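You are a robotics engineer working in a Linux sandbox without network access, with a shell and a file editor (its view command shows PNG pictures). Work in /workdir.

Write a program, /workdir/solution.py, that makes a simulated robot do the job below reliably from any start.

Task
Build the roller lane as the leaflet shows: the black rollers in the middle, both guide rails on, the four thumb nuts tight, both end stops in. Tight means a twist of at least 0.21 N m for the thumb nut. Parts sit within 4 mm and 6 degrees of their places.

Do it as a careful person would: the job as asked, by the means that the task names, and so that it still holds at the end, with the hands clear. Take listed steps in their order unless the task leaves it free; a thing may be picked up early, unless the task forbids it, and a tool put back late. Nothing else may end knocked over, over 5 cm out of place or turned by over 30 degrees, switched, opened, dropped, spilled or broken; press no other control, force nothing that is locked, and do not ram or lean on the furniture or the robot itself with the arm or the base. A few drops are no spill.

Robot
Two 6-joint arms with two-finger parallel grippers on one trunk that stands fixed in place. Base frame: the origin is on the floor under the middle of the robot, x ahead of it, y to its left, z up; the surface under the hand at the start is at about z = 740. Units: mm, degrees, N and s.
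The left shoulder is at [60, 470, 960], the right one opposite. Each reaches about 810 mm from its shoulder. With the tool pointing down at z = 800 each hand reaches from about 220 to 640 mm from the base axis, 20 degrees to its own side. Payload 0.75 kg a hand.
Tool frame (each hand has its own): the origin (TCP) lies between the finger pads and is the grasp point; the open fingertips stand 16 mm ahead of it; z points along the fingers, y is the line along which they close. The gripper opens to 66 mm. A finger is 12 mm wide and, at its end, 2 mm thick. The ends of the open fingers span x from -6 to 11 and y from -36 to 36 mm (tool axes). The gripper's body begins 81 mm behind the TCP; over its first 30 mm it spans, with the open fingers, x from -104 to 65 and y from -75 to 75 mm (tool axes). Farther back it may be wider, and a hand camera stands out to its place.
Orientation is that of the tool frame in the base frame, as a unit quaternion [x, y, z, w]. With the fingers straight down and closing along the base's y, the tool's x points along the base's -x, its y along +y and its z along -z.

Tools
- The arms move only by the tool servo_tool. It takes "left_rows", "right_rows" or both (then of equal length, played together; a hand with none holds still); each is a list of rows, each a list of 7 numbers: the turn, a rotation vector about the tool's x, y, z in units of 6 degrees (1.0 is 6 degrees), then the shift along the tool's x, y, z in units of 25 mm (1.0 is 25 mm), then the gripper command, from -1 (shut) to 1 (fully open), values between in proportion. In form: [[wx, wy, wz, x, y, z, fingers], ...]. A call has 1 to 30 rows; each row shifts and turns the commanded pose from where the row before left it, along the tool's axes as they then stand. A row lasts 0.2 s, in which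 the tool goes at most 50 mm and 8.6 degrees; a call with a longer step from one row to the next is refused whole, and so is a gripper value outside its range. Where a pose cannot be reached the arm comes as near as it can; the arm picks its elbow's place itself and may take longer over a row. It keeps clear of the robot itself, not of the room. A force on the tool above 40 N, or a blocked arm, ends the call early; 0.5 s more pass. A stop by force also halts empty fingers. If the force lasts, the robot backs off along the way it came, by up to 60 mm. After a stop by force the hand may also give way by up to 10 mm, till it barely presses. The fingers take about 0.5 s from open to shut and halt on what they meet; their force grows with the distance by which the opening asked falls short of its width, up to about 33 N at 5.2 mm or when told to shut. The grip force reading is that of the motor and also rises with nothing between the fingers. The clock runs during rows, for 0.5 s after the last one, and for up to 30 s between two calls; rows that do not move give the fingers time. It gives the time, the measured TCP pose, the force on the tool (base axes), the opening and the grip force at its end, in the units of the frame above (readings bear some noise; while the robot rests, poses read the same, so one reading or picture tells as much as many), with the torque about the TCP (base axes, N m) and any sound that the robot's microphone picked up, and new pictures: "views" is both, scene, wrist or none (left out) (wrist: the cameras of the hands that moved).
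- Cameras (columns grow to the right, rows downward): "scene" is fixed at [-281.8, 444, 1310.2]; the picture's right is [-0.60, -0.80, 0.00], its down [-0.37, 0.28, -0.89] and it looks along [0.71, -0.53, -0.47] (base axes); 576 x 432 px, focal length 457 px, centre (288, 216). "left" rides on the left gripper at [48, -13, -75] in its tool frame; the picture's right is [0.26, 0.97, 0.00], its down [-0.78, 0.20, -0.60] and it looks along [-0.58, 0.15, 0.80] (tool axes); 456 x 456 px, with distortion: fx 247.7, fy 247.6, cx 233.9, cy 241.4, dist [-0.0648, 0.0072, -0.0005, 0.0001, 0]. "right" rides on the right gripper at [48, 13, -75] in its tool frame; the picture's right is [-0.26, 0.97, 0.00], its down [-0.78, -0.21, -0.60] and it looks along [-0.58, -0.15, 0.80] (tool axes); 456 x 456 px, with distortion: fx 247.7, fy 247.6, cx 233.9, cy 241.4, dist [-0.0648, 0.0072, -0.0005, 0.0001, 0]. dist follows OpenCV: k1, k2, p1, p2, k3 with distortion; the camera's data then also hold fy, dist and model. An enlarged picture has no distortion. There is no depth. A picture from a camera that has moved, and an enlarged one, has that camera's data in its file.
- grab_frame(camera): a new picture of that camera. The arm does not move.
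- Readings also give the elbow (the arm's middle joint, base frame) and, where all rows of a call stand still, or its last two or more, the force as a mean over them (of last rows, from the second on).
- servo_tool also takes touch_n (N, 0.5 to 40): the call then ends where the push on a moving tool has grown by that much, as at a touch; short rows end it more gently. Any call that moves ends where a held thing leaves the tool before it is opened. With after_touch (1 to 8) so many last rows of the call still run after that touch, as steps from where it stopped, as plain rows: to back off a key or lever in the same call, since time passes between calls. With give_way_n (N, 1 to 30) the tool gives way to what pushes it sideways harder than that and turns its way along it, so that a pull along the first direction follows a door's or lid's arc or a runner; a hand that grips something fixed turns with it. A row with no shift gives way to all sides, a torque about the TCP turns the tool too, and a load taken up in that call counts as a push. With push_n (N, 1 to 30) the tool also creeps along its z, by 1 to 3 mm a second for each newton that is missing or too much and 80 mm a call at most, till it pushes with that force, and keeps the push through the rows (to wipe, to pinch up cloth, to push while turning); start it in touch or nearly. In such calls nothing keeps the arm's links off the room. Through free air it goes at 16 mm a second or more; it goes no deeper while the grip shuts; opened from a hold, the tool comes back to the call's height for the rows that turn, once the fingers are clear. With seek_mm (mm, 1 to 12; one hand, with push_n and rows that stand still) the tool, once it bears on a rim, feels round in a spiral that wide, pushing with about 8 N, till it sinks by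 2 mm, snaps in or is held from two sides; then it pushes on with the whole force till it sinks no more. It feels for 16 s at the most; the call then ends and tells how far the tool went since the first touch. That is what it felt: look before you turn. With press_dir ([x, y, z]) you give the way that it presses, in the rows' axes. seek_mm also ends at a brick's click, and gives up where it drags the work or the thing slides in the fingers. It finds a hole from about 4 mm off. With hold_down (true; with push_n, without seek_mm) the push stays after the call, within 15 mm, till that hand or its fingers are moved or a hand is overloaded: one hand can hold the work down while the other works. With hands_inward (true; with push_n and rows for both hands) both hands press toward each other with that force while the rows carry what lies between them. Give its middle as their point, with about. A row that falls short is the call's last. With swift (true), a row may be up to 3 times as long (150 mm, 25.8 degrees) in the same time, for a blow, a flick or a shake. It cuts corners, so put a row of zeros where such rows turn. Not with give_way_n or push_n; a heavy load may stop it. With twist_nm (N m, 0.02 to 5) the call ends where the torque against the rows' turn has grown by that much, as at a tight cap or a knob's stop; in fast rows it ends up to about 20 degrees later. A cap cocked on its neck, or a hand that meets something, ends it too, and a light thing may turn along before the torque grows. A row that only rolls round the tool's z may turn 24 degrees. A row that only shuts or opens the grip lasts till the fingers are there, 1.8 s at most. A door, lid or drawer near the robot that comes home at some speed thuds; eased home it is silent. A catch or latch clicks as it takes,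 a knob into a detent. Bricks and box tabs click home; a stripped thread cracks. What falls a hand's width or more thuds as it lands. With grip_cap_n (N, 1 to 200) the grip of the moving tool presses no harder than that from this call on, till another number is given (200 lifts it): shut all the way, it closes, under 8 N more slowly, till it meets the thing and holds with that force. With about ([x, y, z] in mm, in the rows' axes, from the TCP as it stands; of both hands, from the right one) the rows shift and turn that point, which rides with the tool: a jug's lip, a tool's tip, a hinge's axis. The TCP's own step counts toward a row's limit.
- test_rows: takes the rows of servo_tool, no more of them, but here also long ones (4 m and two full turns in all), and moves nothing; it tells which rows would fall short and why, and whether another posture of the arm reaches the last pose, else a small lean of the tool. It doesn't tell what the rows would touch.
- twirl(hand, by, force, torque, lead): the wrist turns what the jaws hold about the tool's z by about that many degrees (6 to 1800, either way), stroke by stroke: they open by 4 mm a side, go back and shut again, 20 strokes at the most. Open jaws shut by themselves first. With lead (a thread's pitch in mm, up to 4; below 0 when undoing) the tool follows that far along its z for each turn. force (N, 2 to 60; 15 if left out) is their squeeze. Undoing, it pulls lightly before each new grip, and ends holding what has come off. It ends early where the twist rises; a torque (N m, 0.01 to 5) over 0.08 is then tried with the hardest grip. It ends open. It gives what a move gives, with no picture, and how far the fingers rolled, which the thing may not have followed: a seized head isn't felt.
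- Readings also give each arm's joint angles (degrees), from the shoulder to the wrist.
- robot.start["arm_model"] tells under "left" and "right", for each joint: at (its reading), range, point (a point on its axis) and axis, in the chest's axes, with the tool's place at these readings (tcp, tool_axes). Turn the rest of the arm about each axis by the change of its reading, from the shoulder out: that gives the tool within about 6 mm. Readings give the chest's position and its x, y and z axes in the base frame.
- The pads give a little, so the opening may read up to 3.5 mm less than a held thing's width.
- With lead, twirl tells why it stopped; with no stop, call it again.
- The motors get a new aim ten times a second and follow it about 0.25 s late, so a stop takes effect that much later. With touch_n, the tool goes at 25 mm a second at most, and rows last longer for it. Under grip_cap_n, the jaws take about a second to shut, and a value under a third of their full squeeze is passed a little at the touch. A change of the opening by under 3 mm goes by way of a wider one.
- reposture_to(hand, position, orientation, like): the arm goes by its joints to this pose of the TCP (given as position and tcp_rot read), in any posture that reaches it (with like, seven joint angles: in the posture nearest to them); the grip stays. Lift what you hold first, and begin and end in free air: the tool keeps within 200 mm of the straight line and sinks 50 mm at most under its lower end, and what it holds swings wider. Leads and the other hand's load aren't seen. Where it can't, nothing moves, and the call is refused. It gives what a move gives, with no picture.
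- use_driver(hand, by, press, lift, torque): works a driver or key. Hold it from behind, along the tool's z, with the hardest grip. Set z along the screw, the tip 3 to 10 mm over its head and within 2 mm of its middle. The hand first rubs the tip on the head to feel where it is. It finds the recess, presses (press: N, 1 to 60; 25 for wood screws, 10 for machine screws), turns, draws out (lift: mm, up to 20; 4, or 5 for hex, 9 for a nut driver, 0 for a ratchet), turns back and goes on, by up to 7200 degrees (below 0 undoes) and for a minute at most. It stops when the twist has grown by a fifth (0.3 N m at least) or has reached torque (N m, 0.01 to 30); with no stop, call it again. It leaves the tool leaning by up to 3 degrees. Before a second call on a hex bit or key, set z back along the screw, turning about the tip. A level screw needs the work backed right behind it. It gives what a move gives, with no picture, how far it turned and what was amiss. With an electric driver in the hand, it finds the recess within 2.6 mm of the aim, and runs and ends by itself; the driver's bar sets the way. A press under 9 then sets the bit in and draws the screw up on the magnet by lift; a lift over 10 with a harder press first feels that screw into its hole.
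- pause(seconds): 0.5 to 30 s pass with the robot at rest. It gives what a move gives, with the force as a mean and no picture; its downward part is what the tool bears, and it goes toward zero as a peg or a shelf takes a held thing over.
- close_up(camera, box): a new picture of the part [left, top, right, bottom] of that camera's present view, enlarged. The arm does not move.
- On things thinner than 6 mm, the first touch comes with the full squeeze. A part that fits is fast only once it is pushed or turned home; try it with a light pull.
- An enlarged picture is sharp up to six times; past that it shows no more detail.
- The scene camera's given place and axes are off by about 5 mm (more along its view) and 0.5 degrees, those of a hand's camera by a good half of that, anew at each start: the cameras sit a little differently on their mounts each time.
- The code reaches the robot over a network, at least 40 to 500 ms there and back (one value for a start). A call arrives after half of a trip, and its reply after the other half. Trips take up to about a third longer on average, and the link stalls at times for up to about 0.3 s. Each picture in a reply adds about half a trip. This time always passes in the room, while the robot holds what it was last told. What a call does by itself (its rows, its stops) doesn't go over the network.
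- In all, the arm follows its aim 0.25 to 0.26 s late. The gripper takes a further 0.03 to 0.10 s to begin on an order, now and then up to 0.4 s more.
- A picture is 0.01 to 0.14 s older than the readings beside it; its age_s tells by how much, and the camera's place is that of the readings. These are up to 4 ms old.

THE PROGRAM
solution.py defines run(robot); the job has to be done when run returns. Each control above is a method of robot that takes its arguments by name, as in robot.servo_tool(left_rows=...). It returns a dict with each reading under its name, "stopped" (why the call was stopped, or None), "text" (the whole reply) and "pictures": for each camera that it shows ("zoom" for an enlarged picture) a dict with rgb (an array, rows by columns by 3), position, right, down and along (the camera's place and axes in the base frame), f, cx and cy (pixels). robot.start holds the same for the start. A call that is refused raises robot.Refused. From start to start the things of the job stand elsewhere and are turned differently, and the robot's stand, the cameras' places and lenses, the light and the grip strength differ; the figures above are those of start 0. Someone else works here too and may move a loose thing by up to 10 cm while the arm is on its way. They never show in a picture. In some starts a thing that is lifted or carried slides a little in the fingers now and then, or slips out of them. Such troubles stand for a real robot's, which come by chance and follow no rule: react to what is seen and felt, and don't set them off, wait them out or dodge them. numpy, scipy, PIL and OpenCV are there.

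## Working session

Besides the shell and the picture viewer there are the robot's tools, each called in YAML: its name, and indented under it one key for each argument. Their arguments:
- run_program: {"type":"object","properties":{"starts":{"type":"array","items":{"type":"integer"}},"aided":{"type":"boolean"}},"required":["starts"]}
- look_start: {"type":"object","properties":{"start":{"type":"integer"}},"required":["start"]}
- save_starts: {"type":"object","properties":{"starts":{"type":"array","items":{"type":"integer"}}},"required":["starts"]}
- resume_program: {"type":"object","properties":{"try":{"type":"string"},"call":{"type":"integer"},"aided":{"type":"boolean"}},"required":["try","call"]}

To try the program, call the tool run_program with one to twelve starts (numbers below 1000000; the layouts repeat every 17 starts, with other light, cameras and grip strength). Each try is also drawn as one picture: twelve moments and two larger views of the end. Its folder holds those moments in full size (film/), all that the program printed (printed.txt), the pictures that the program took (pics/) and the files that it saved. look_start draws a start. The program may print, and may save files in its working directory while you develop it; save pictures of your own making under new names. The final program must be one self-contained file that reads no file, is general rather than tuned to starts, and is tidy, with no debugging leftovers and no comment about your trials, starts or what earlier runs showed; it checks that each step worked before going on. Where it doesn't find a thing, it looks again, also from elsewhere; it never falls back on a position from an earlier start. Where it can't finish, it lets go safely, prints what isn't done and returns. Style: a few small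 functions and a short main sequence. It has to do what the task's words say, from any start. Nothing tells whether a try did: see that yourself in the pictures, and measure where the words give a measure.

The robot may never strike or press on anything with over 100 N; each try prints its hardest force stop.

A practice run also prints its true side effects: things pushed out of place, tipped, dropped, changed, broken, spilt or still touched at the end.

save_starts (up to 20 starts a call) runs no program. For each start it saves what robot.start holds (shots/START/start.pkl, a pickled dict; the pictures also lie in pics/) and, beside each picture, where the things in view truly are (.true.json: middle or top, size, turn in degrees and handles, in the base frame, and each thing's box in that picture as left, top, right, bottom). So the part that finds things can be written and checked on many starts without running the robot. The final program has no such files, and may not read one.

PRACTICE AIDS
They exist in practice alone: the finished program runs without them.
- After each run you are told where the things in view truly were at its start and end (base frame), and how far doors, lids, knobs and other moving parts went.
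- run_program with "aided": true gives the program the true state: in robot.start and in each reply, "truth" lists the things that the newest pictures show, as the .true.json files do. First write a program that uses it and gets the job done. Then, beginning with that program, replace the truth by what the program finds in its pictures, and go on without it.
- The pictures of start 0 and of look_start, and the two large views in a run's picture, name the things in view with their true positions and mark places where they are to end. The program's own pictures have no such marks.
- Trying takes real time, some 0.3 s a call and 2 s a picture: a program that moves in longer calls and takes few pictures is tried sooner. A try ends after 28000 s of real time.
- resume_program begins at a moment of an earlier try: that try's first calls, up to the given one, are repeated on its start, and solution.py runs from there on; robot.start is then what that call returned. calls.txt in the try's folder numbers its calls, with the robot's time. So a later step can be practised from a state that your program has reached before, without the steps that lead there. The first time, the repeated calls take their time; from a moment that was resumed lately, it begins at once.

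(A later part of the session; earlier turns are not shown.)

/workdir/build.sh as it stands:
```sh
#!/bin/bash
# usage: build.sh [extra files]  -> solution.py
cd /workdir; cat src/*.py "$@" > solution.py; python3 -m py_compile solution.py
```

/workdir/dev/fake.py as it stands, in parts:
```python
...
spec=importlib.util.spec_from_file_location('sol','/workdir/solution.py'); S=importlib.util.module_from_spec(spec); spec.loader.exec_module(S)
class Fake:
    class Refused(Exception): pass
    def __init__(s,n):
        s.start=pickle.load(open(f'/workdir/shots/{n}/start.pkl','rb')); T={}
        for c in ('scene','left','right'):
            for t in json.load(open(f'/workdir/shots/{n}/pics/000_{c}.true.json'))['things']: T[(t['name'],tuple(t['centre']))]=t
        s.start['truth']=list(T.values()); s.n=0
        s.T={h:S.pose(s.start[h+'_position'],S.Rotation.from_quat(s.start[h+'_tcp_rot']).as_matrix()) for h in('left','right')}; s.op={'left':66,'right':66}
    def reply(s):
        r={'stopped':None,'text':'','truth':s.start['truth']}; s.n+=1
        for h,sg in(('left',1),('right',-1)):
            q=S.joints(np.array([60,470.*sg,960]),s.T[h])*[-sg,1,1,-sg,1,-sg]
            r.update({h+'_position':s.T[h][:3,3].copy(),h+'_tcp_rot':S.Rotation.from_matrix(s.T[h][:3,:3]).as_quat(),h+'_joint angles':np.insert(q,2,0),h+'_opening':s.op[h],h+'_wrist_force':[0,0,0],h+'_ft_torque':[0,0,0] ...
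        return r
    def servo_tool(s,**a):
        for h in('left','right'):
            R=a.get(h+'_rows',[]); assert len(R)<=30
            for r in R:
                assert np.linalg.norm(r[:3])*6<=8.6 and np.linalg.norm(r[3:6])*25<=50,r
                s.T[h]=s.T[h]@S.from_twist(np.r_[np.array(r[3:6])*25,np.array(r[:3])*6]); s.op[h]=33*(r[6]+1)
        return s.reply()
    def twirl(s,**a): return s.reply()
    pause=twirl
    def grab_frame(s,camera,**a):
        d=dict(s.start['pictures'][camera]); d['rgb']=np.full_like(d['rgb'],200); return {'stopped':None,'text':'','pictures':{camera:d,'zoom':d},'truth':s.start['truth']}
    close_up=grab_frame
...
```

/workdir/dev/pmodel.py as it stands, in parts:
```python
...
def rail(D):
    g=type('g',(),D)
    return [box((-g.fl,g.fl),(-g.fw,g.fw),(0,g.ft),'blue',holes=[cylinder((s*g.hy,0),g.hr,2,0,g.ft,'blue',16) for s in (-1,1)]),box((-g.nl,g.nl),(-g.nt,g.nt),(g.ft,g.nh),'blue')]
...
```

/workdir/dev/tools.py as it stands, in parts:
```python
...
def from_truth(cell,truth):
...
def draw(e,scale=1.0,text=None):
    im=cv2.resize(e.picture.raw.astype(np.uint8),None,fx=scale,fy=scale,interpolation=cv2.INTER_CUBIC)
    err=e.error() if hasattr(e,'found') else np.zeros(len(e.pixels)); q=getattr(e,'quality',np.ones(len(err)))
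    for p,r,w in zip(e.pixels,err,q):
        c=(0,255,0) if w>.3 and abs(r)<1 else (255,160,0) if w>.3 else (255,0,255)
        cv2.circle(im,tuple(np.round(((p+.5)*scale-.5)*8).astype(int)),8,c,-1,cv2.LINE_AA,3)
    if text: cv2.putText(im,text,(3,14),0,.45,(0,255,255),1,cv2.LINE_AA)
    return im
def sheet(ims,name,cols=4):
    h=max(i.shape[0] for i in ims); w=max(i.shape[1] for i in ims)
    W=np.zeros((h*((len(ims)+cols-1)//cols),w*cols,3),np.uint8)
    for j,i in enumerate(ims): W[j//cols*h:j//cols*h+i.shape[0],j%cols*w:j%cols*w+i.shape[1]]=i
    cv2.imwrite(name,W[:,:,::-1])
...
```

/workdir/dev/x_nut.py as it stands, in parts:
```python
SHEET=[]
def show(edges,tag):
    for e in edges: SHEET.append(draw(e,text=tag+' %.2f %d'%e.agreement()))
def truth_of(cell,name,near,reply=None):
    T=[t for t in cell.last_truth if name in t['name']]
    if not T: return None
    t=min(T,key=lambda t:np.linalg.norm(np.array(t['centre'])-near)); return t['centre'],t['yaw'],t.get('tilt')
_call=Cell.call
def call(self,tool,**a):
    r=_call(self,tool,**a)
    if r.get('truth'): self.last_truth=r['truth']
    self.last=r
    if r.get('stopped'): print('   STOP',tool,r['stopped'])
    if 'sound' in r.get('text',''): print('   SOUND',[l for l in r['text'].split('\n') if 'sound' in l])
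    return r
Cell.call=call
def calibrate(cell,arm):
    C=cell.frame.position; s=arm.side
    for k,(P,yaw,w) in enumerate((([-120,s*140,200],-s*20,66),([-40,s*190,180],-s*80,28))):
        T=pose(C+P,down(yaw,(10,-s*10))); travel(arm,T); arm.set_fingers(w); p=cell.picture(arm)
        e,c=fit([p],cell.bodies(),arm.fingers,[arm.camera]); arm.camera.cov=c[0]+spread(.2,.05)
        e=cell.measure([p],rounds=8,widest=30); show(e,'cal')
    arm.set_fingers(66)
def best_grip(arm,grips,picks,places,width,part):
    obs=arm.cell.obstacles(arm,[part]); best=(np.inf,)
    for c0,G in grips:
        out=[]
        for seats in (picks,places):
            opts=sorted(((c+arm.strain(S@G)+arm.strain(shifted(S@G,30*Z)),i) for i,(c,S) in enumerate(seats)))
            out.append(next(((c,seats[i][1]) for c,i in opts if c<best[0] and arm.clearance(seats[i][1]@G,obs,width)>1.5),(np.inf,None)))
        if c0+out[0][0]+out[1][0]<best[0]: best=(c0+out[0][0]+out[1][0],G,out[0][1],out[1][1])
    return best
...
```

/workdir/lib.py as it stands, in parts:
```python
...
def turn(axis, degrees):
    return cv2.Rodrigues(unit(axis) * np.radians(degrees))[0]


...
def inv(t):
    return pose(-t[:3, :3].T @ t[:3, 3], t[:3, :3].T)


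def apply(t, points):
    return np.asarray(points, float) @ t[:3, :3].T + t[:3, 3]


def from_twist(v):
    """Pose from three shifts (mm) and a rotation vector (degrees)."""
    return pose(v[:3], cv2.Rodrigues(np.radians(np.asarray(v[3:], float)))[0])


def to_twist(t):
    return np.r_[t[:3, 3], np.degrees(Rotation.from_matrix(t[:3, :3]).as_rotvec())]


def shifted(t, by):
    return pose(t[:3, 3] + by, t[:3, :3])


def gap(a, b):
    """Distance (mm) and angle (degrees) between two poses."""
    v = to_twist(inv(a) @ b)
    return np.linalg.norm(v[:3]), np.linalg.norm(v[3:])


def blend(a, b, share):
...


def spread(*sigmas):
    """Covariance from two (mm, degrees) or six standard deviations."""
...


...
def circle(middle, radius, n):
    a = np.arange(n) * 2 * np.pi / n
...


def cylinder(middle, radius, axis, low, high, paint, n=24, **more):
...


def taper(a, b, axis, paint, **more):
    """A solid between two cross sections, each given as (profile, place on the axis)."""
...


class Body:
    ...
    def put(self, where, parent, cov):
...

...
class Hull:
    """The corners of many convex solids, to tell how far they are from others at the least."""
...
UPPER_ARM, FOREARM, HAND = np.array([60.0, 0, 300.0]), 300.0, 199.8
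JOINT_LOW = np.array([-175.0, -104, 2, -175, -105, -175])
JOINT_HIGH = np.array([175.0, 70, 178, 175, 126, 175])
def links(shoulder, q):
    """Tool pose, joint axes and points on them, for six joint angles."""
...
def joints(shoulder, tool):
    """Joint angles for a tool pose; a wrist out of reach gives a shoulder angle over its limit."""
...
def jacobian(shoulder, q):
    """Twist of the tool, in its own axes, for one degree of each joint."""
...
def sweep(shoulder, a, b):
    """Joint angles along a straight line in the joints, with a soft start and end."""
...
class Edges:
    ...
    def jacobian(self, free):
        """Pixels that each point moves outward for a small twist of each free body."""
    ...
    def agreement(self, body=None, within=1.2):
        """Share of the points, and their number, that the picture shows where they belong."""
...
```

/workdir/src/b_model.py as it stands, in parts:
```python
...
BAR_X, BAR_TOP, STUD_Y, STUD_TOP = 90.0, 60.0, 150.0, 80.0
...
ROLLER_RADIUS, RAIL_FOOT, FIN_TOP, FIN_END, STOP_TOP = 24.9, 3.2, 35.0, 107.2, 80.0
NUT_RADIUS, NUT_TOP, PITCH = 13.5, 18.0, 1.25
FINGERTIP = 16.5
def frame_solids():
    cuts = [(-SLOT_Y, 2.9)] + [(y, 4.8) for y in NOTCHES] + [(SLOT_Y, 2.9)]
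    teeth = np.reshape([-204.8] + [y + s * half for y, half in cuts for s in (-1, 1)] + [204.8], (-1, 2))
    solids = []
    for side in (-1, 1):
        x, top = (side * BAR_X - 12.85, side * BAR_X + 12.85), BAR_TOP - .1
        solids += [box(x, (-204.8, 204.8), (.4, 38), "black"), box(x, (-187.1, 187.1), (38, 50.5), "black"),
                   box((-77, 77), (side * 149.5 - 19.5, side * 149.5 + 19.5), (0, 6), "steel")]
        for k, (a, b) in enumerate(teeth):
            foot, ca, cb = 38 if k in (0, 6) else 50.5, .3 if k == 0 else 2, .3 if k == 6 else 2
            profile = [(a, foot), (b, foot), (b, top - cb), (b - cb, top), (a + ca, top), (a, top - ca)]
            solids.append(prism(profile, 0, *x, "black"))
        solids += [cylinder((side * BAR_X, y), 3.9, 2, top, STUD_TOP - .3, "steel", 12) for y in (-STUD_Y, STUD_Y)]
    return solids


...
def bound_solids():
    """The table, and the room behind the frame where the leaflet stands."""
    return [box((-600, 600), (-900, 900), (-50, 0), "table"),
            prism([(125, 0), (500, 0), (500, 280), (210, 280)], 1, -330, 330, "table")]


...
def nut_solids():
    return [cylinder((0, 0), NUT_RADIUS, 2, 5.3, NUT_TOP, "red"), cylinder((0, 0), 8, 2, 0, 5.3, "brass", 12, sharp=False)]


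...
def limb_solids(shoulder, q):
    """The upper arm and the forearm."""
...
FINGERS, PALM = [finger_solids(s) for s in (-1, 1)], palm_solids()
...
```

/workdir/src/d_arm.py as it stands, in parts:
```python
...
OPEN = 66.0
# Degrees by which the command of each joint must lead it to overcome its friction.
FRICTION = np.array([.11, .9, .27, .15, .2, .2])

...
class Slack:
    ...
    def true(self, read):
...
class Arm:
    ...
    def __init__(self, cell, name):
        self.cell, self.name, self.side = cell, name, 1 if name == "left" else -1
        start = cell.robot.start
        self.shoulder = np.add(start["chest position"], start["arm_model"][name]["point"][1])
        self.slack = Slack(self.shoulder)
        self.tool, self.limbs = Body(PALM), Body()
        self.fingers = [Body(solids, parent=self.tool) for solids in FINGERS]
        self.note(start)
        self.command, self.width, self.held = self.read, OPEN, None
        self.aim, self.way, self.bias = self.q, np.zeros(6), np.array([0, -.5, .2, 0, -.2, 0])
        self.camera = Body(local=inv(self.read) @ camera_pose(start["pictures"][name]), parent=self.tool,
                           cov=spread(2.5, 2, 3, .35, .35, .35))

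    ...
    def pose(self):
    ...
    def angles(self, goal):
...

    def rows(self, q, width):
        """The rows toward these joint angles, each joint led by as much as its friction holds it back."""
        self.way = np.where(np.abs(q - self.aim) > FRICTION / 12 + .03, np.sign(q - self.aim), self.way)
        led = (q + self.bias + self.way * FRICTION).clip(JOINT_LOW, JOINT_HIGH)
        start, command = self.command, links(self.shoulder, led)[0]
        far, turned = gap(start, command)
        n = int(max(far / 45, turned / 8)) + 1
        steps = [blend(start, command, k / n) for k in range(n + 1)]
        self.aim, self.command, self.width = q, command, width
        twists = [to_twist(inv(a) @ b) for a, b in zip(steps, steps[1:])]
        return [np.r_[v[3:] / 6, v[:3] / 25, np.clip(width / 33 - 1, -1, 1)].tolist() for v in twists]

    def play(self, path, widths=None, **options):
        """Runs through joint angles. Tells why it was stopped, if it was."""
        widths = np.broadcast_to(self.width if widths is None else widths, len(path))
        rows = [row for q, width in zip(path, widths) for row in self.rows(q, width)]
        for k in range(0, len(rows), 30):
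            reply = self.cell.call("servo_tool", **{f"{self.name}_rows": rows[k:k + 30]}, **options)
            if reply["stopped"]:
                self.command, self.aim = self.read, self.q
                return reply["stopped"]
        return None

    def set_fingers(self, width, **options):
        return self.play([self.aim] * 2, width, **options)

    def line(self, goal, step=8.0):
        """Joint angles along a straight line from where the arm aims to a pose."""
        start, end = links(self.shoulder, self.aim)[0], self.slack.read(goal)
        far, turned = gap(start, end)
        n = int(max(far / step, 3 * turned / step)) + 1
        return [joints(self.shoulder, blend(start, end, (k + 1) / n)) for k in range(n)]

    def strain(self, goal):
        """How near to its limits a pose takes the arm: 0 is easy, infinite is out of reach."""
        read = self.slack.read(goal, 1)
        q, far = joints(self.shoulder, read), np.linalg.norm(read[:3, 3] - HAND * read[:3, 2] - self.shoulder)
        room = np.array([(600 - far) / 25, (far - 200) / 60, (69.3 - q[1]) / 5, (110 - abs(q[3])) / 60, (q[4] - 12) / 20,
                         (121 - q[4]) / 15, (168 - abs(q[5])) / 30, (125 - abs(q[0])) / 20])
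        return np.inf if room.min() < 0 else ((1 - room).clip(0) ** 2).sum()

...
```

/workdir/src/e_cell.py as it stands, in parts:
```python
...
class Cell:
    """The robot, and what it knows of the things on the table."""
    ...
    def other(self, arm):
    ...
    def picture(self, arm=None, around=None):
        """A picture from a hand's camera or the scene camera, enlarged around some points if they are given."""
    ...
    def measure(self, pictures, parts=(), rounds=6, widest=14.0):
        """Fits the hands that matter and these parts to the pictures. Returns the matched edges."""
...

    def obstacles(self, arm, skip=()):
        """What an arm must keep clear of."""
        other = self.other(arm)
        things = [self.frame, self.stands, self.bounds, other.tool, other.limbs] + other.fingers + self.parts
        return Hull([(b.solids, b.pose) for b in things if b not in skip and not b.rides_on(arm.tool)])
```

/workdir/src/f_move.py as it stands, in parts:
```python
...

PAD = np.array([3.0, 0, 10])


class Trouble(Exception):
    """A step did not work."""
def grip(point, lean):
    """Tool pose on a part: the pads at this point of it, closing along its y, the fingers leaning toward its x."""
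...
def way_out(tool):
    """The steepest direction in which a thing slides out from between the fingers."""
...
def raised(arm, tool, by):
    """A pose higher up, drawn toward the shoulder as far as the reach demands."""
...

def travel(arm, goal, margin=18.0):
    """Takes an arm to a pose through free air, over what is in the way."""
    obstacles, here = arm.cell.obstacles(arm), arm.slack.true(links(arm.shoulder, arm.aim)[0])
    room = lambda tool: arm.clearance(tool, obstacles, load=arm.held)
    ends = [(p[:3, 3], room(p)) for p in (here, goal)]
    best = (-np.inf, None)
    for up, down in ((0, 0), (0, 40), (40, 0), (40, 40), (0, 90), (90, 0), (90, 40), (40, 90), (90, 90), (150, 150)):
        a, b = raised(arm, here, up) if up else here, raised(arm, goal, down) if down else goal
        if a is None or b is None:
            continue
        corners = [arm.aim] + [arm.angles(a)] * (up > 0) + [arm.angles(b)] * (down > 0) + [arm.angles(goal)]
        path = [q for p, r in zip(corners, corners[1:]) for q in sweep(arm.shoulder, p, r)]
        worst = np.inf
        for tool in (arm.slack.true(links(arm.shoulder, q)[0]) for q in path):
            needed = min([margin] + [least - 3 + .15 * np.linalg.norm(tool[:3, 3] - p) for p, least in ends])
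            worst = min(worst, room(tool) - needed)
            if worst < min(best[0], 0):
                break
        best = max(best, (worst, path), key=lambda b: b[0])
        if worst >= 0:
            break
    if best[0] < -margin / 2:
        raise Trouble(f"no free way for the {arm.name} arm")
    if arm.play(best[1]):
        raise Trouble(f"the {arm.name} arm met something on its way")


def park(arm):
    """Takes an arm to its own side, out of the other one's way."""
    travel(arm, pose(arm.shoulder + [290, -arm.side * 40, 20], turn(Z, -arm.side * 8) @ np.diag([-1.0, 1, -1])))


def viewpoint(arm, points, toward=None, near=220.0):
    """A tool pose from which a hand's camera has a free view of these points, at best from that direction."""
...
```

View /workdir/pics/tmp.png

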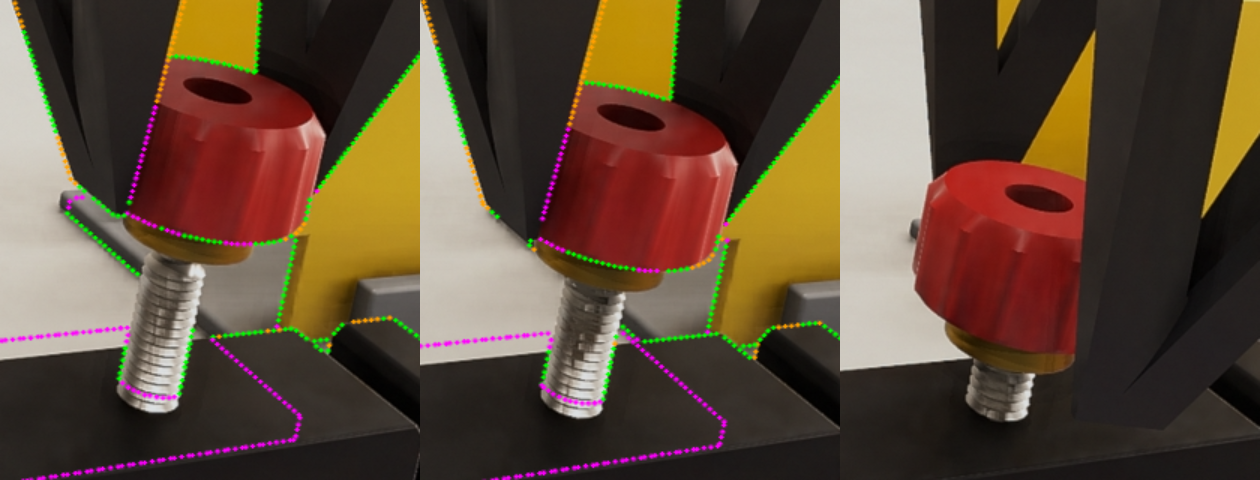

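```bash
cd /workdir && python3 - <<'E'
p='src/b_model.py'; s=open(p).read()
s=s.replace("NUT_RADIUS, NUT_TOP, PITCH = 13.5, 18.0, 1.25","NUT_RADIUS, NUT_TOP, PITCH = 13.5, 18.8, 1.25")
s=s.replace('''    return [cylinder((0, 0), NUT_RADIUS, 2, 5.3, NUT_TOP, "red"), cylinder((0, 0), 8, 2, 0, 5.3, "brass", 12, sharp=False)]''',
'''    rim, top = (circle((0, 0), NUT_RADIUS, 24), NUT_TOP - 2), (circle((0, 0), NUT_RADIUS - 2, 24), NUT_TOP)
    return [cylinder((0, 0), NUT_RADIUS, 2, 5.3, rim[1], "red"), taper(rim, top, 2, "red"),
            cylinder((0, 0), 9.3, 2, 0, 5.3, "brass", 12, sharp=False)]''')
s=s.replace("cylinder((side * BAR_X, y), 3.9, 2, top, STUD_TOP - .3","cylinder((side * BAR_X, y), 3.7, 2, top, STUD_TOP")
open(p,'w').write(s)
p='src/d_arm.py'; s=open(p).read()
s=s[:s.index('    def rows(self')]
s=s.replace("FRICTION = np.array([.11, .9, .27, .15, .2, .2])","FRICTION, SAG = np.array([.1, 1.0, .22, .08, .15, .15]), np.array([0, -.8, .4, -.2, -.35, 0])\nPAD = np.array([2.5, 0, 10])")
s=s.replace("self.aim, self.way, self.bias = self.q, np.zeros(6), np.array([0, -.5, .2, 0, -.2, 0])","self.aim, self.way, self.trim = self.q, np.zeros(6), np.zeros(6)")
s+='''    def rows(self, q, width):
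        """The rows toward these joint angles, each joint led by as much as its friction holds it back."""
        ahead = q + self.trim
        turning = np.abs(ahead - self.aim) > [.03, .2, .06, .06, .06, .06]
        self.way = np.where(turning, np.sign(ahead - self.aim), self.way)
        led = (ahead + SAG + self.way * FRICTION).clip(JOINT_LOW, JOINT_HIGH)
        start, command = self.command, links(self.shoulder, led)[0]
        far, turned = gap(start, command)
        n = int(max(far / 45, turned / 8.3)) + 1
        steps = [blend(start, command, k / n) for k in range(n + 1)]
        self.aim, self.target, self.command, self.width = np.where(turning, ahead, self.aim), q, command, width
        twists = [to_twist(inv(a) @ b) for a, b in zip(steps, steps[1:])]
        return [np.r_[v[3:] / 6, v[:3] / 25, np.clip(width / 33 - 1, -1, 1)].tolist() for v in twists]

    def play(self, path, widths=None, **options):
        """Runs through joint angles. Tells why it was stopped, if it was."""
        widths = np.broadcast_to(self.width if widths is None else widths, len(path))
        rows = [row for q, width in zip(path, widths) for row in self.rows(q, float(width))]
        for k in range(0, len(rows), 30):
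            reply = self.cell.call("servo_tool", **{f"{self.name}_rows": rows[k:k + 30]}, **options)
            if reply["stopped"]:
                self.command, self.aim, self.target, self.trim = self.read, self.q, self.q, np.zeros(6)
                return reply["stopped"]
        return None

    def set_fingers(self, width, **options):
        return self.play([self.target] * 2, width, **options)

    @property
    def goal(self):
        """The pose that the arm was last sent to."""
        return self.slack.true(links(self.shoulder, self.target)[0])

    def line(self, goal, step=8.0):
        """Joint angles along a straight line to a pose."""
        start, end = links(self.shoulder, self.target)[0], self.slack.read(goal)
        far, turned = gap(start, end)
        n = int(max(far / step, 3 * turned / step)) + 1
        return [joints(self.shoulder, blend(start, end, (k + 1) / n)) for k in range(n)]

    def strain(self, goal):
        """How near to its limits a pose takes the arm: 0 is easy, infinite is out of reach."""
        if np.linalg.norm(goal[:3, 3] - HAND * goal[:3, 2] - self.shoulder) > 650:
            return np.inf
        read = self.slack.read(goal, 1)
        q, far = joints(self.shoulder, read), np.linalg.norm(read[:3, 3] - HAND * read[:3, 2] - self.shoulder)
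        room = np.array([(600 - far) / 25, (far - 200) / 60, (69.3 - q[1]) / 5, (110 - abs(q[3])) / 60, (q[4] - 12) / 20,
                         (121 - q[4]) / 15, (168 - abs(q[5])) / 30, (125 - abs(q[0])) / 20])
        return np.inf if room.min() < 0 else ((1 - room).clip(0) ** 2).sum()

    def clearance(self, goal, obstacles, width=None, load=None):
        """How far the arm, with the tool at a pose and a load in the fingers, is from touching anything."""
        half = (self.width if width is None else width) / 2
        placed = [(PALM, goal), (limb_solids(self.shoulder, joints(self.shoulder, goal)), np.eye(4))]
        placed += [(solids, goal @ pose([0, s * half, 0])) for s, solids in zip((-1, 1), FINGERS)]
        placed += [(load.solids, goal @ load.local)] if load else []
        distances = Hull(placed).distances(obstacles, goal[:3, :3])
        return min(distances[:len(PALM) + 2].min() - 4, distances.min())

    def miss(self, goal, points):
        """How far some points that ride on the tool are from where the goal puts them."""
        return apply(goal, points) - apply(self.pose, points)

    def steps(self, points, shifts, tilt=(0, 0, 0), shoulder_cost=5.0):
        """Joint steps that shift points on the tool, with as little tilt and work for the sticky shoulder as may be."""
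        j = jacobian(self.shoulder, self.q)
        rates = [self.pose[:3, :3] @ (j[:3] + np.radians(np.cross(j[3:].T, p)).T) for p in points]
        weight = np.tile([1, 1, .6], len(points)) / np.sqrt(len(points))
        a = np.vstack([np.vstack(rates) * weight[:, None], j[3:], np.diag([.7, shoulder_cost, .7, .5, .5, .3])])
        return np.linalg.lstsq(a, np.r_[np.ravel(shifts) * weight, tilt, np.zeros(6)], rcond=None)[0]

    def correct(self, goal, points, gain=.7, **more):
        self.trim = self.trim + gain * self.steps(points, self.miss(goal, points), to_twist(inv(self.pose) @ goal)[3:], **more)

    def settle(self, goal, within=1.0, points=(PAD,), tries=8):
        """Corrects the command till these points on the tool rest where the goal puts them."""
        for _ in range(tries):
            if np.linalg.norm(self.miss(goal, points) * [1, 1, .6], axis=1).max() < within:
                return True
            self.correct(goal, points, shoulder_cost=2.5)
            if self.play([self.angles(goal)]):
                break
        return False
'''
s=s.replace("self.aim, self.way, self.trim = self.q, np.zeros(6), np.zeros(6)","self.target, self.aim, self.way, self.trim = self.q, self.q, np.zeros(6), np.zeros(6)")
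open(p,'w').write(s)
p='src/f_move.py'; s=open(p).read()
s=s.replace("PAD = np.array([3.0, 0, 10])\n\n\n","")
s=s.replace("arm.slack.true(links(arm.shoulder, arm.aim)[0])","arm.goal").replace("corners = [arm.aim]","corners = [arm.target]")
s=s.replace("    if arm.play(best[1]):","    arm.trim = np.zeros(6)\n    if arm.play(best[1]):")
open(p,'w').write(s)
E
cat > src/g_hand.py <<'E'


# ---------------------------------------------------------------- taking and placing

def spun(axis, angles, cost=0.0, about=(0, 0, 0)):
    """Turns of a part about an axis through a point, each with what it costs."""
    return [(cost * abs(a), pose(about) @ pose(rotation=turn(axis, a)) @ pose(np.negative(about))) for a in angles]


def combined(first, second):
    return [(a + b, s @ t) for a, s in first for b, t in second]


FLIPS = spun(Z, (0, 180))


class Kind:
    """How one kind of part is handled."""

    def __init__(self, thickness, opening, grips, turns, points):
        self.thickness, self.opening = thickness, opening
        self.grips, self.turns, self.points = sorted(grips, key=lambda g: g[0]), turns, np.array(points, float)


def grips_along(places, height, leans, far, steep):
    return [((x / far) ** 2 + (lean / steep) ** 2, grip([x, 0, height], lean)) for x in places for lean in leans]


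ROLLER = Kind(2 * ROLLER_RADIUS, OPEN, grips_along((0, -15, -30), 0, (-15, 0, 12, 24, 36), 25, 40),
              combined(FLIPS, spun(X, range(-48, 49, 8), 1 / 40)), [(-BAR_X, 0, 0), (BAR_X, 0, 0)])
KINDS = {"steel": ROLLER, "black": ROLLER,
         "rail": Kind(5, 26, grips_along((0, -30, 30, -55, -75, -92), 20, (-25, -12, 0, 15, 30, 40, 48), 70, 60), FLIPS,
                      [(-STUD_Y, 0, 0), (STUD_Y, 0, 0)]),
         "stop": Kind(4, 26, grips_along((0, -30, 30, -60), 62, (-15, 0, 15, 30, 45), 70, 60), FLIPS, [(-75, 0, 0), (75, 0, 0)]),
         "nut": Kind(2 * NUT_RADIUS, 42, grips_along((0,), 12.5, (0, 15, 25, 35, 42, 48, 54, 60), 1, 60),
                     spun(Z, range(0, 360, 15)), [(0, 0, 0)])}


def easiest(arm, hold, where, turns, obstacles, width, limit=np.inf):
    """Among the turns of a part at a place, the one in which the arm holds it best, and its cost."""
    options = []
    for cost, t in turns:
        tool = where @ t @ hold
        if cost < limit:
            cost += arm.strain(tool)
        if cost < limit:
            options.append((cost + arm.strain(shifted(tool, 30 * way_out(tool))) / 2, len(options), t, tool))
    for cost, _, t, tool in sorted(o for o in options if o[0] < limit):
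        if min(arm.clearance(shifted(tool, up * way_out(tool)), obstacles, width) for up in (0, 15)) > 1.5:
            return cost, t
    return np.inf, None


def choose(arm, part, seat, seat_turns=None, grips=None):
    """The cheapest way to take a part and set it in a seat: cost, grip, and the part's turns at both ends."""
    kind, best = KINDS[part.kind], (np.inf, None, None, None)
    obstacles = arm.cell.obstacles(arm, [part], with_other=False)
    for cost, hold in grips or kind.grips:
        if cost < best[0]:
            to_set, last = easiest(arm, hold, seat, seat_turns or kind.turns, obstacles, kind.thickness + 8, best[0] - cost)
            to_take, first = easiest(arm, hold, part.pose, kind.turns, obstacles, kind.opening, best[0] - cost - to_set)
            if cost + to_set + to_take < best[0]:
                best = (cost + to_set + to_take, hold, first, last)
    return best


def holds(arm, part):
    return -4 < arm.opening - KINDS[part.kind].thickness < 4 and arm.opening > 1.5


def take(arm, part, hold, turned):
    """Looks at a part from above it, grips it and lifts it."""
    cell, kind = arm.cell, KINDS[part.kind]
    tool = part.pose @ turned @ hold
    arm.width = OPEN
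    travel(arm, raised(arm, tool, 65))
    part.cov = spread(3, 3, .5, .3, .3, 2)
    show(cell.measure([cell.picture(arm)], [part]), "pick")
    tool = part.pose @ turned @ hold
    near = shifted(tool, 28 * way_out(tool))
    arm.play(arm.line(near), kind.opening)
    arm.settle(near, 1.5)
    arm.play(arm.line(shifted(tool, 4 * way_out(tool)), 5))
    arm.correct(arm.goal, [PAD])
    arm.play(arm.line(tool, 5))
    arm.settle(tool, 1.0)
    arm.set_fingers(0)
    trace("gripped", part.kind, to_twist(inv(tool) @ arm.pose), arm.opening)
    if not holds(arm, part):
        raise Trouble(f"the fingers missed the {part.kind}")
    slid = to_twist(hold @ inv(arm.pose) @ part.pose @ turned) * [1, 0, 1, 0, 1, 0]
    part.local, part.parent, arm.held = inv(hold) @ from_twist(slid), arm.tool, part
    arm.play(arm.line(shifted(tool, 35 * way_out(tool)), 5))


def inspect(arm, seat):
    """Finds with all cameras how the held part lies in the fingers, just above its seat."""
    cell, part, helper = arm.cell, arm.held, arm.cell.other(arm)
    points = apply(part.pose, KINDS[part.kind].points)
    around = np.vstack([points + [x, y, z] for x in (-22, 22) for y in (-22, 22) for z in (-25, 30)])
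    travel(helper, viewpoint(helper, np.vstack([points, points - 8 * Z]) + [-6, 0, 0]))
    part.cov, before = spread(3, .5, 3, 1.5, 4, 1), part.local
    edges = cell.measure([cell.picture(arm), cell.picture(helper, around), cell.picture(None, around)], [part])
    show(edges, part.kind)
    trace("in hand", to_twist(inv(before) @ part.local), "sd", np.sqrt(np.diag(part.cov)), [e.agreement(part) for e in edges])


def wiggle(arm, points, radius):
    """Joint steps that take the points round a small circle, and swing a long part to and fro."""
    arms = apply(arm.pose, points)
    across = np.cross(Z, arms - arms.mean(0)) / max(np.ptp(arms, axis=0).max() / 2, 1)
    return [arm.steps(points, radius * (np.cos(a) * X + np.sin(a) * Y + .6 * np.sin(1.5 * a) * across), shoulder_cost=30)
            for a in np.arange(16) * np.pi / 4]


def lower(arm, seat, rim, done, press=6.0, within=.8):
    """Lowers the held part straight toward a seat, feeling round where it comes to rest on the rim, that much higher.

    Returns the height over the seat that it got down to."""
    part = arm.held
    goal, points = seat @ inv(part.local), apply(part.local, KINDS[part.kind].points)
    height = lambda: -arm.miss(goal, points)[:, 2].mean()
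    level = (apply(arm.goal, points) - apply(goal, points))[:, 2].mean()
    lag, waits, stalls = 0.0, 0, 0
    while height() > done and stalls < 9 and holds(arm, part):
        before, off = height(), np.linalg.norm(arm.miss(goal, points)[:, :2], axis=1).max()
        if before > rim - 2.5:
            arm.correct(shifted(goal, before * Z), points, .6, shoulder_cost=15)
        if before > rim + 1.5:
            lag = min(before - level, lag + 1.5)
        if rim + 1 < before < rim + 5 and off > within and waits < 5:
            waits += 1
        else:
            level = max(level - 2.5, before - lag - press)
        q = arm.angles(shifted(goal, level * Z))
        path = [q + step for step in wiggle(arm, points, .7 + .35 * stalls)] * (stalls > 0) + [q]
        if arm.play(path):
            break
        pressing = before - lag - level > press - .5
        stalls = stalls + 1 if pressing and before - height() < .7 else 0
        trace("   down %.1f h %.1f lag %.1f stalls %d" % (level, height(), lag, stalls), arm.miss(goal, points)[:, :2].ravel(), arm.force)
    return height()


def let_go(arm, where, parent):
    part, arm.held = arm.held, None
    arm.set_fingers(KINDS[part.kind].thickness + 10)
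    part.put(where, parent, spread(1, 1, 1, .5, .5, .5))
    arm.trim = np.zeros(6)
    arm.play(arm.line(shifted(arm.pose, 35 * way_out(arm.pose)), 6))
E
python3 - <<'E'
p='/workdir/src/e_cell.py'; s=open(p).read()
s=s.replace("def obstacles(self, arm, skip=()):","def obstacles(self, arm, skip=(), with_other=True):")
s=s.replace("things = [self.frame, self.stands, self.bounds, other.tool, other.limbs] + other.fingers + self.parts","things = [self.frame, self.stands, self.bounds] + self.parts + ([other.tool, other.limbs] + other.fingers) * with_other")
open(p,'w').write(s)
s=open('/workdir/dev/x_nut.py').read()
open('/workdir/dev/tools.py','a').write('''
SHEET=[]
def show(edges,tag):
    for e in edges: SHEET.append(cv2.resize(draw(e,text=tag+' %.2f %d'%e.agreement()),None,fx=1,fy=1))
def trace(*a):
    def f(x):
        if isinstance(x,(list,tuple)): return '['+' '.join(f(y) for y in x)+']'
        if isinstance(x,(float,np.floating)): return '%.2f'%x
        return str(x)
    with open('trace.txt','a') as o: print(*map(f,a),file=o)
def truth_of(cell,name,near):
    name={'steel':'roller','black':'roller'}.get(name,name)
    T=[t for t in getattr(cell,'last_truth',[]) if name in t['name']]
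    if not T: return None
    t=min(T,key=lambda t:np.linalg.norm(np.array(t['centre'])-near)); return t['centre'],t['yaw'],t.get('tilt')
_call=Cell.call
def call(self,tool,**a):
    r=_call(self,tool,**a); self.n=getattr(self,'n',0)+1
    if r.get('truth'): self.last_truth=r['truth']
    self.last=r
    if r.get('stopped'): trace('   STOP',self.n,tool,r['stopped'])
    if 'sound' in r.get('text',''): trace('   SOUND',self.n,[l for l in r['text'].split('\\n') if 'sound' in l])
    return r
Cell.call=call
def save_sheets():
    for k in range(0,len(SHEET),12): sheet([cv2.resize(i,None,fx=.7,fy=.7,interpolation=cv2.INTER_AREA) for i in SHEET[k:k+12]],f'sheet{k//12}.png',4)
'''+s[s.index('def calibrate'):s.index('def best_grip')].replace("; show(e,'cal')",""))
E
cat > dev/x_rail.py <<'E'
def run(robot):
    cell=Cell(robot); from_truth(cell,robot.start['truth']); C=cell.frame.position; F=cell.frame.pose
    try:
        park(cell.right); calibrate(cell,cell.left); park(cell.left); calibrate(cell,cell.right); park(cell.right)
        for side in (1,-1):
            seat=F@pose([side*90,0,60],turn(Z,90))
            turns=combined(FLIPS,spun(X,(0,5,-5,9,-9,12,-12,15,-15,18,-18,21,-21),.25,(0,0,1.6)))
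            t0=time.time()
            plans=[(choose(a,p,shifted(seat,10*Z),turns),a,p) for p in cell.parts if p.kind=='rail' and p.parent is None for a in cell.arms]
            (c,hold,first,last),arm,rail=min(plans,key=lambda p:p[0][0]); tilt=np.degrees(np.arccos(last[2,2]))
            trace('PLAN',arm.name,c,apply(hold,PAD),'lean',np.degrees(np.arcsin(hold[0,2])),'tilt',tilt,'time',time.time()-t0)
            take(arm,rail,hold,first); Q=seat@last
            travel(arm,shifted(Q,42*Z)@inv(rail.local))
            inspect(arm,Q); trace('est',rail.position+[0,0,18],to_twist(inv(Q)@rail.pose)[3:],truth_of(cell,'rail',rail.position))
            T=shifted(Q,34*Z)@inv(rail.local); arm.play(arm.line(T)); arm.settle(T,1.5,apply(rail.local,KINDS['rail'].points))
            h=lower(arm,Q,21,1+12*np.sin(np.radians(tilt)))
            inspect(arm,Q); trace('est',rail.position+[0,0,18],to_twist(inv(Q)@rail.pose)[3:],truth_of(cell,'rail',rail.position))
            let_go(arm,seat,cell.frame); cell.picture(); trace('END',h,seat[:3,3]+[0,0,18],truth_of(cell,'rail',rail.position))
            park(cell.other(arm)); park(arm)
    except Trouble as e: trace('TROUBLE',e)
    finally: save_sheets()
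E
./build.sh dev/tools.py dev/x_rail.py; python3 - <<'E'
s=open('/workdir/dev/fake.py').read()
s=s.replace("class Fake:","S.FRICTION[:]=0; S.SAG[:]=0; S.holds=lambda *a:True\nclass Fake:")
open('/workdir/dev/fake.py','w').write(s)
E
rm -f /tmp/fake/trace.txt; time python3 dev/fake.py 0 1 8 2>&1 | tail -30 | cut -c1-200; grep -E "PLAN|TROUBLE" /tmp/fake/trace.txt
```

```text
calls 70
calls 67
calls 66
PLAN right 3.24 [-55.   0.  20.] lean 15.00 tilt 9.00 time 2.63
PLAN right 0.00 [ 0.  0. 20.] lean 0.00 tilt 0.00 time 0.28
PLAN right 8.41 [-92.   0.  20.] lean 30.00 tilt 21.00 time 0.40
PLAN left 0.63 [-30.   0.  20.] lean 40.00 tilt 0.00 time 0.81
PLAN left 5.94 [-75.   0.  20.] lean 40.00 tilt 15.00 time 1.54
PLAN left 0.17 [ 0.  0. 20.] lean 15.00 tilt 0.00 time 0.30
TROUBLE no free way for the right arm
real	0m55.182s
user	1m22.692s
sys	0m0.321s
```

```bash
cd /workdir && sed -i 's/prism(\[(125, 0), (500, 0), (500, 280), (210, 280)\]/prism([(125, 0), (500, 0), (500, 270), (255, 270)]/' src/b_model.py && sed -i "s/    except Trouble as e: trace('TROUBLE',e)/    except Trouble as e: import traceback; trace('TROUBLE',traceback.format_exc())/" dev/x_rail.py && ./build.sh dev/tools.py dev/x_rail.py; rm -f /tmp/fake/trace.txt; time python3 dev/fake.py 0 8 2>&1 | tail -30 | cut -c1-200; grep -E -A8 "TROUBLE" /tmp/fake/trace.txt;  grep -E "PLAN" /tmp/fake/trace.txt
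```

```text
calls 71
calls 66
TROUBLE Traceback (most recent call last):
  File "/workdir/solution.py", line 1156, in run
    park(cell.other(arm)); park(arm)
    ~~~~^^^^^^^^^^^^^^^^^
  File "/workdir/solution.py", line 890, in park
    travel(arm, pose(arm.shoulder + [290, -arm.side * 40, 20], turn(Z, -arm.side * 8) @ np.diag([-1.0, 1, -1])))
    ~~~~~~^^^^^^^^^^^^^^^^^^^^^^^^^^^^^^^^^^^^^^^^^^^^^^^^^^^^^^^^^^^^^^^^^^^^^^^^^^^^^^^^^^^^^^^^^^^^^^^^^^^^^^
  File "/workdir/solution.py", line 882, in travel
    raise Trouble(f"no free way for the {arm.name} arm")
PLAN right 1.47 [-30.   0.  20.] lean 40.00 tilt 0.00 time 1.62
PLAN right 0.00 [ 0.  0. 20.] lean 0.00 tilt 0.00 time 0.28
PLAN left 5.94 [-75.   0.  20.] lean 40.00 tilt 15.00 time 1.29
PLAN left 0.17 [ 0.  0. 20.] lean 15.00 tilt 0.00 time 0.26
real	0m40.159s
user	1m2.401s
sys	0m0.345s
```

```bash
cd /workdir && python3 - <<'E'
p='src/f_move.py'; s=open(p).read()
a=s.index('def travel'); b=s.index('def park')
s=s[:a]+'''def routes(arm, goal):
    """Ways to a pose as corners in the joints: straight, over what is in the way, and drawn back toward the shoulder."""
    here, end = arm.goal, arm.angles(goal)
    for up, down in ((0, 0), (0, 40), (40, 0), (40, 40), (0, 90), (90, 0), (90, 40), (40, 90), (90, 90), (150, 150)):
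        lifted = [raised(arm, tool, by) for tool, by in ((here, up), (goal, down)) if by]
        if all(tool is not None for tool in lifted):
            yield [arm.target] + [arm.angles(tool) for tool in lifted] + [end]
    dice = np.random.default_rng(0)
    for _ in range(60):
        vias = [q + dice.normal([0, -18, 12, 0, 10, 0], [12, 14, 14, 10, 15, 15]) for q in (arm.target, end)]
        if all(arm.strain(arm.slack.true(links(arm.shoulder, q)[0])) < np.inf for q in vias):
            yield [arm.target, *vias, end]


def travel(arm, goal, margin=18.0):
    """Takes an arm to a pose through free air."""
    obstacles = arm.cell.obstacles(arm)
    room = lambda tool: arm.clearance(tool, obstacles, load=arm.held)
    ends = [(tool[:3, 3], room(tool)) for tool in (arm.goal, goal)]
    best = (-margin / 2, None)
    for corners in routes(arm, goal):
        path, worst = [q for a, b in zip(corners, corners[1:]) for q in sweep(arm.shoulder, a, b)], 0.0
        for tool in (arm.slack.true(links(arm.shoulder, q)[0]) for q in path):
            needed = min([margin] + [least - 3 + .15 * np.linalg.norm(tool[:3, 3] - p) for p, least in ends])
            worst = min(worst, room(tool) - needed)
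            if worst < best[0]:
                break
        best = max(best, (worst, path), key=lambda b: b[0])
        if worst == 0:
            break
    trace("travel", arm.name, len(corners), len(path), best[0])
    if best[1] is None:
        raise Trouble(f"no free way for the {arm.name} arm")
    arm.trim = np.zeros(6)
    if arm.play(best[1]):
        raise Trouble(f"the {arm.name} arm met something on its way")


'''+s[b:]
open(p,'w').write(s)
E
./build.sh dev/tools.py dev/x_rail.py; rm -f /tmp/fake/trace.txt; time python3 dev/fake.py 8 2>&1 | tail -30 | cut -c1-200; grep -E "PLAN|travel|TROUBLE" /tmp/fake/trace.txt | tr '\n' ';'
```

```text
calls 69
travel right 2 14 0.00;travel left 2 8 0.00;travel left 2 13 0.00;travel left 2 15 0.00;travel right 2 15 0.00;travel right 2 13 0.00;travel right 2 15 0.00;PLAN left 5.94 [-75.   0.  20.] lean 40.00 tilt 15.00 time 1.34;travel left 2 23 0.00;travel left 3 19 0.00;travel right 2 21 0.00;travel right 2 4 0.00;travel right 2 22 0.00;travel left 2 21 0.00;PLAN left 0.17 [ 0.  0. 20.] lean 15.00 tilt 0.00 time 0.24;travel left 2 27 0.00;travel left 3 13 0.00;travel right 4 47 0.00;travel right 2 4 0.00;travel right 4 31 0.00;travel left 2 21 0.00;
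real	0m15.959s
user	0m24.079s
sys	0m0.215s
```

run_program:
  starts: [0,1,8,13]
  aided: true

```text
start 0: the program ran to its end; ended at 191 s after 115 calls; force stops 0; side effects: none; picture: runs/014_start0/film.png
truly, at the start (base frame, mm): short steel roller middle [328.0, 285.0, 771.0], turned -180.0 degrees; short rubber roller middle [484.0, 285.0, 771.0], turned -180.0 degrees; short rubber roller middle [562.0, 285.0, 771.0], turned -180.0 degrees; short steel roller middle [406.0, 285.0, 771.0], turned -180.0 degrees; guide rail middle [264.0, -154.0, 758.0], turned -90.0 degrees; guide rail middle [347.0, -10.0, 758.0], turned -93.0 degrees; end stop middle [502.0, -390.0, 786.0], turned 0.0 degrees; end stop middle [558.0, -390.0, 786.0], turned 0.0 degrees; thumb nut middle [350.0, -248.0, 749.0], turned 61.0 degrees; thumb nut middle [345.0, -313.0, 755.0], turned -93.0 degrees; thumb nut middle [347.0, -362.0, 755.0], turned -176.0 degrees; thumb nut middle [289.0, -458.0, 749.0], turned -155.0 degrees
truly, at the end (base frame, mm): short steel roller middle [328.0, 285.0, 771.0], turned -180.0 degrees; short rubber roller middle [484.0, 285.0, 771.0], turned -180.0 degrees; short rubber roller middle [562.0, 285.0, 771.0], turned -180.0 degrees; short steel roller middle [406.0, 285.0, 771.0], turned -180.0 degrees; guide rail middle [406.0, -49.0, 818.0], turned -90.0 degrees; guide rail middle [585.0, -50.0, 818.0], turned -90.0 degrees; end stop middle [502.0, -390.0, 786.0], turned 0.0 degrees; end stop middle [558.0, -390.0, 786.0], turned 0.0 degrees; thumb nut middle [350.0, -248.0, 749.0], turned 61.0 degrees; thumb nut middle [345.0, -313.0, 755.0], turned -93.0 degrees; thumb nut middle [347.0, -362.0, 755.0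], turned -176.0 degrees; thumb nut middle [289.0, -458.0, 749.0], turned -155.0 degrees

start 1: the program ran to its end; ended at 186 s after 112 calls; force stops 0; side effects: none; picture: runs/014_start1/film.png
truly, at the start (base frame, mm): short steel roller middle [428.0, 285.0, 771.0], turned -180.0 degrees; short rubber roller middle [584.0, 285.0, 771.0], turned -180.0 degrees; short rubber roller middle [662.0, 285.0, 771.0], turned -180.0 degrees; short steel roller middle [506.0, 285.0, 771.0], turned -180.0 degrees; guide rail middle [383.0, -40.0, 758.0], turned -93.0 degrees; guide rail middle [453.0, -74.0, 758.0], turned -87.0 degrees; end stop middle [602.0, -390.0, 786.0], turned 0.0 degrees; end stop middle [658.0, -390.0, 786.0], turned 0.0 degrees; thumb nut middle [384.0, -428.0, 749.0], turned 161.0 degrees; thumb nut middle [401.0, -523.0, 749.0], turned -93.0 degrees; thumb nut middle [373.0, -269.0, 749.0], turned -75.0 degrees; thumb nut middle [454.0, -281.0, 749.0], turned -3.0 degrees
truly, at the end (base frame, mm): short steel roller middle [428.0, 285.0, 771.0], turned -180.0 degrees; short rubber roller middle [584.0, 285.0, 771.0], turned -180.0 degrees; short rubber roller middle [662.0, 285.0, 771.0], turned -180.0 degrees; short steel roller middle [506.0, 285.0, 771.0], turned -180.0 degrees; guide rail middle [684.0, -50.0, 818.0], turned -90.0 degrees; guide rail middle [505.0, -50.0, 818.0], turned -90.0 degrees; end stop middle [602.0, -390.0, 786.0], turned 0.0 degrees; end stop middle [658.0, -390.0, 786.0], turned 0.0 degrees; thumb nut middle [384.0, -428.0, 749.0], turned 161.0 degrees; thumb nut middle [401.0, -523.0, 749.0], turned -93.0 degrees; thumb nut middle [373.0, -269.0, 749.0], turned -75.0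 degrees; thumb nut middle [454.0, -281.0, 749.0], turned -3.0 degrees

start 8: the program ran to its end; ended at 169 s after 102 calls; force stops 0; side effects: none; picture: runs/014_start8/film.png
truly, at the start (base frame, mm): short steel roller middle [378.0, 335.0, 771.0], turned 180.0 degrees; short rubber roller middle [534.0, 335.0, 771.0], turned 180.0 degrees; short rubber roller middle [612.0, 335.0, 771.0], turned 180.0 degrees; short steel roller middle [456.0, 335.0, 771.0], turned 180.0 degrees; guide rail middle [324.0, -85.0, 758.0], turned 95.0 degrees; guide rail middle [387.0, -27.0, 758.0], turned -90.0 degrees; end stop middle [552.0, -340.0, 786.0], turned 0.0 degrees; end stop middle [608.0, -340.0, 786.0], turned 0.0 degrees; thumb nut middle [461.0, -490.0, 749.0], turned 139.0 degrees; thumb nut middle [415.0, -322.0, 755.0], turned 114.0 degrees; thumb nut middle [489.0, -427.0, 749.0], turned 82.0 degrees; thumb nut middle [514.0, -203.0, 749.0], turned 3.0 degrees
truly, at the end (base frame, mm): short steel roller middle [378.0, 335.0, 771.0], turned 180.0 degrees; short rubber roller middle [534.0, 335.0, 771.0], turned 180.0 degrees; short rubber roller middle [612.0, 335.0, 771.0], turned 180.0 degrees; short steel roller middle [456.0, 335.0, 771.0], turned 180.0 degrees; guide rail middle [456.0, -1.0, 818.0], turned 90.0 degrees; guide rail middle [634.0, -1.0, 818.0], turned -90.0 degrees; end stop middle [552.0, -340.0, 786.0], turned 0.0 degrees; end stop middle [608.0, -340.0, 786.0], turned 0.0 degrees; thumb nut middle [461.0, -490.0, 749.0], turned 139.0 degrees; thumb nut middle [415.0, -322.0, 755.0], turned 114.0 degrees; thumb nut middle [489.0, -427.0, 749.0], turned 82.0 degrees; thumb nut middle [514.0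, -203.0, 749.0], turned 3.0 degrees

start 13: the program crashed; ended at 108 s after 62 calls; force stops 0; side effects: none; picture: runs/014_start13/film.png
truly, at the start (base frame, mm): short steel roller middle [428.0, 385.0, 771.0], turned 180.0 degrees; short rubber roller middle [584.0, 385.0, 771.0], turned 180.0 degrees; short rubber roller middle [662.0, 385.0, 771.0], turned 180.0 degrees; short steel roller middle [506.0, 385.0, 771.0], turned 180.0 degrees; guide rail middle [380.0, 90.0, 758.0], turned -80.0 degrees; guide rail middle [463.0, 103.0, 758.0], turned 89.0 degrees; end stop middle [602.0, -290.0, 786.0], turned 0.0 degrees; end stop middle [658.0, -290.0, 786.0], turned 0.0 degrees; thumb nut middle [412.0, -405.0, 749.0], turned -35.0 degrees; thumb nut middle [448.0, -164.0, 749.0], turned -17.0 degrees; thumb nut middle [386.0, -159.0, 749.0], turned 87.0 degrees; thumb nut middle [594.0, 69.0, 749.0], turned 63.0 degrees
truly, at the end (base frame, mm): short steel roller middle [428.0, 385.0, 771.0], turned 180.0 degrees; short rubber roller middle [584.0, 385.0, 771.0], turned 180.0 degrees; short rubber roller middle [662.0, 385.0, 771.0], turned 180.0 degrees; short steel roller middle [506.0, 385.0, 771.0], turned 180.0 degrees; guide rail middle [686.0, 49.0, 818.0], turned -90.0 degrees; guide rail middle [463.0, 103.0, 758.0], turned 89.0 degrees; end stop middle [602.0, -290.0, 786.0], turned 0.0 degrees; end stop middle [658.0, -290.0, 786.0], turned 0.0 degrees; thumb nut middle [412.0, -405.0, 749.0], turned -35.0 degrees; thumb nut middle [448.0, -164.0, 749.0], turned -17.0 degrees; thumb nut middle [386.0, -159.0, 749.0], turned 87.0 degrees; thumb nut middle [594.0, 69.0, 749.0], turned 63.0 degrees
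Traceback (most recent call last):
  File "solution.py", line 1157, in run
    (c,hold,first,last),arm,rail=min(plans,key=lambda p:p[0][0]); tilt=np.degrees(np.arccos(last[2,2]))
                                                                                            ~~~~^^^^^
TypeError: 'NoneType' object is not subscriptable
```

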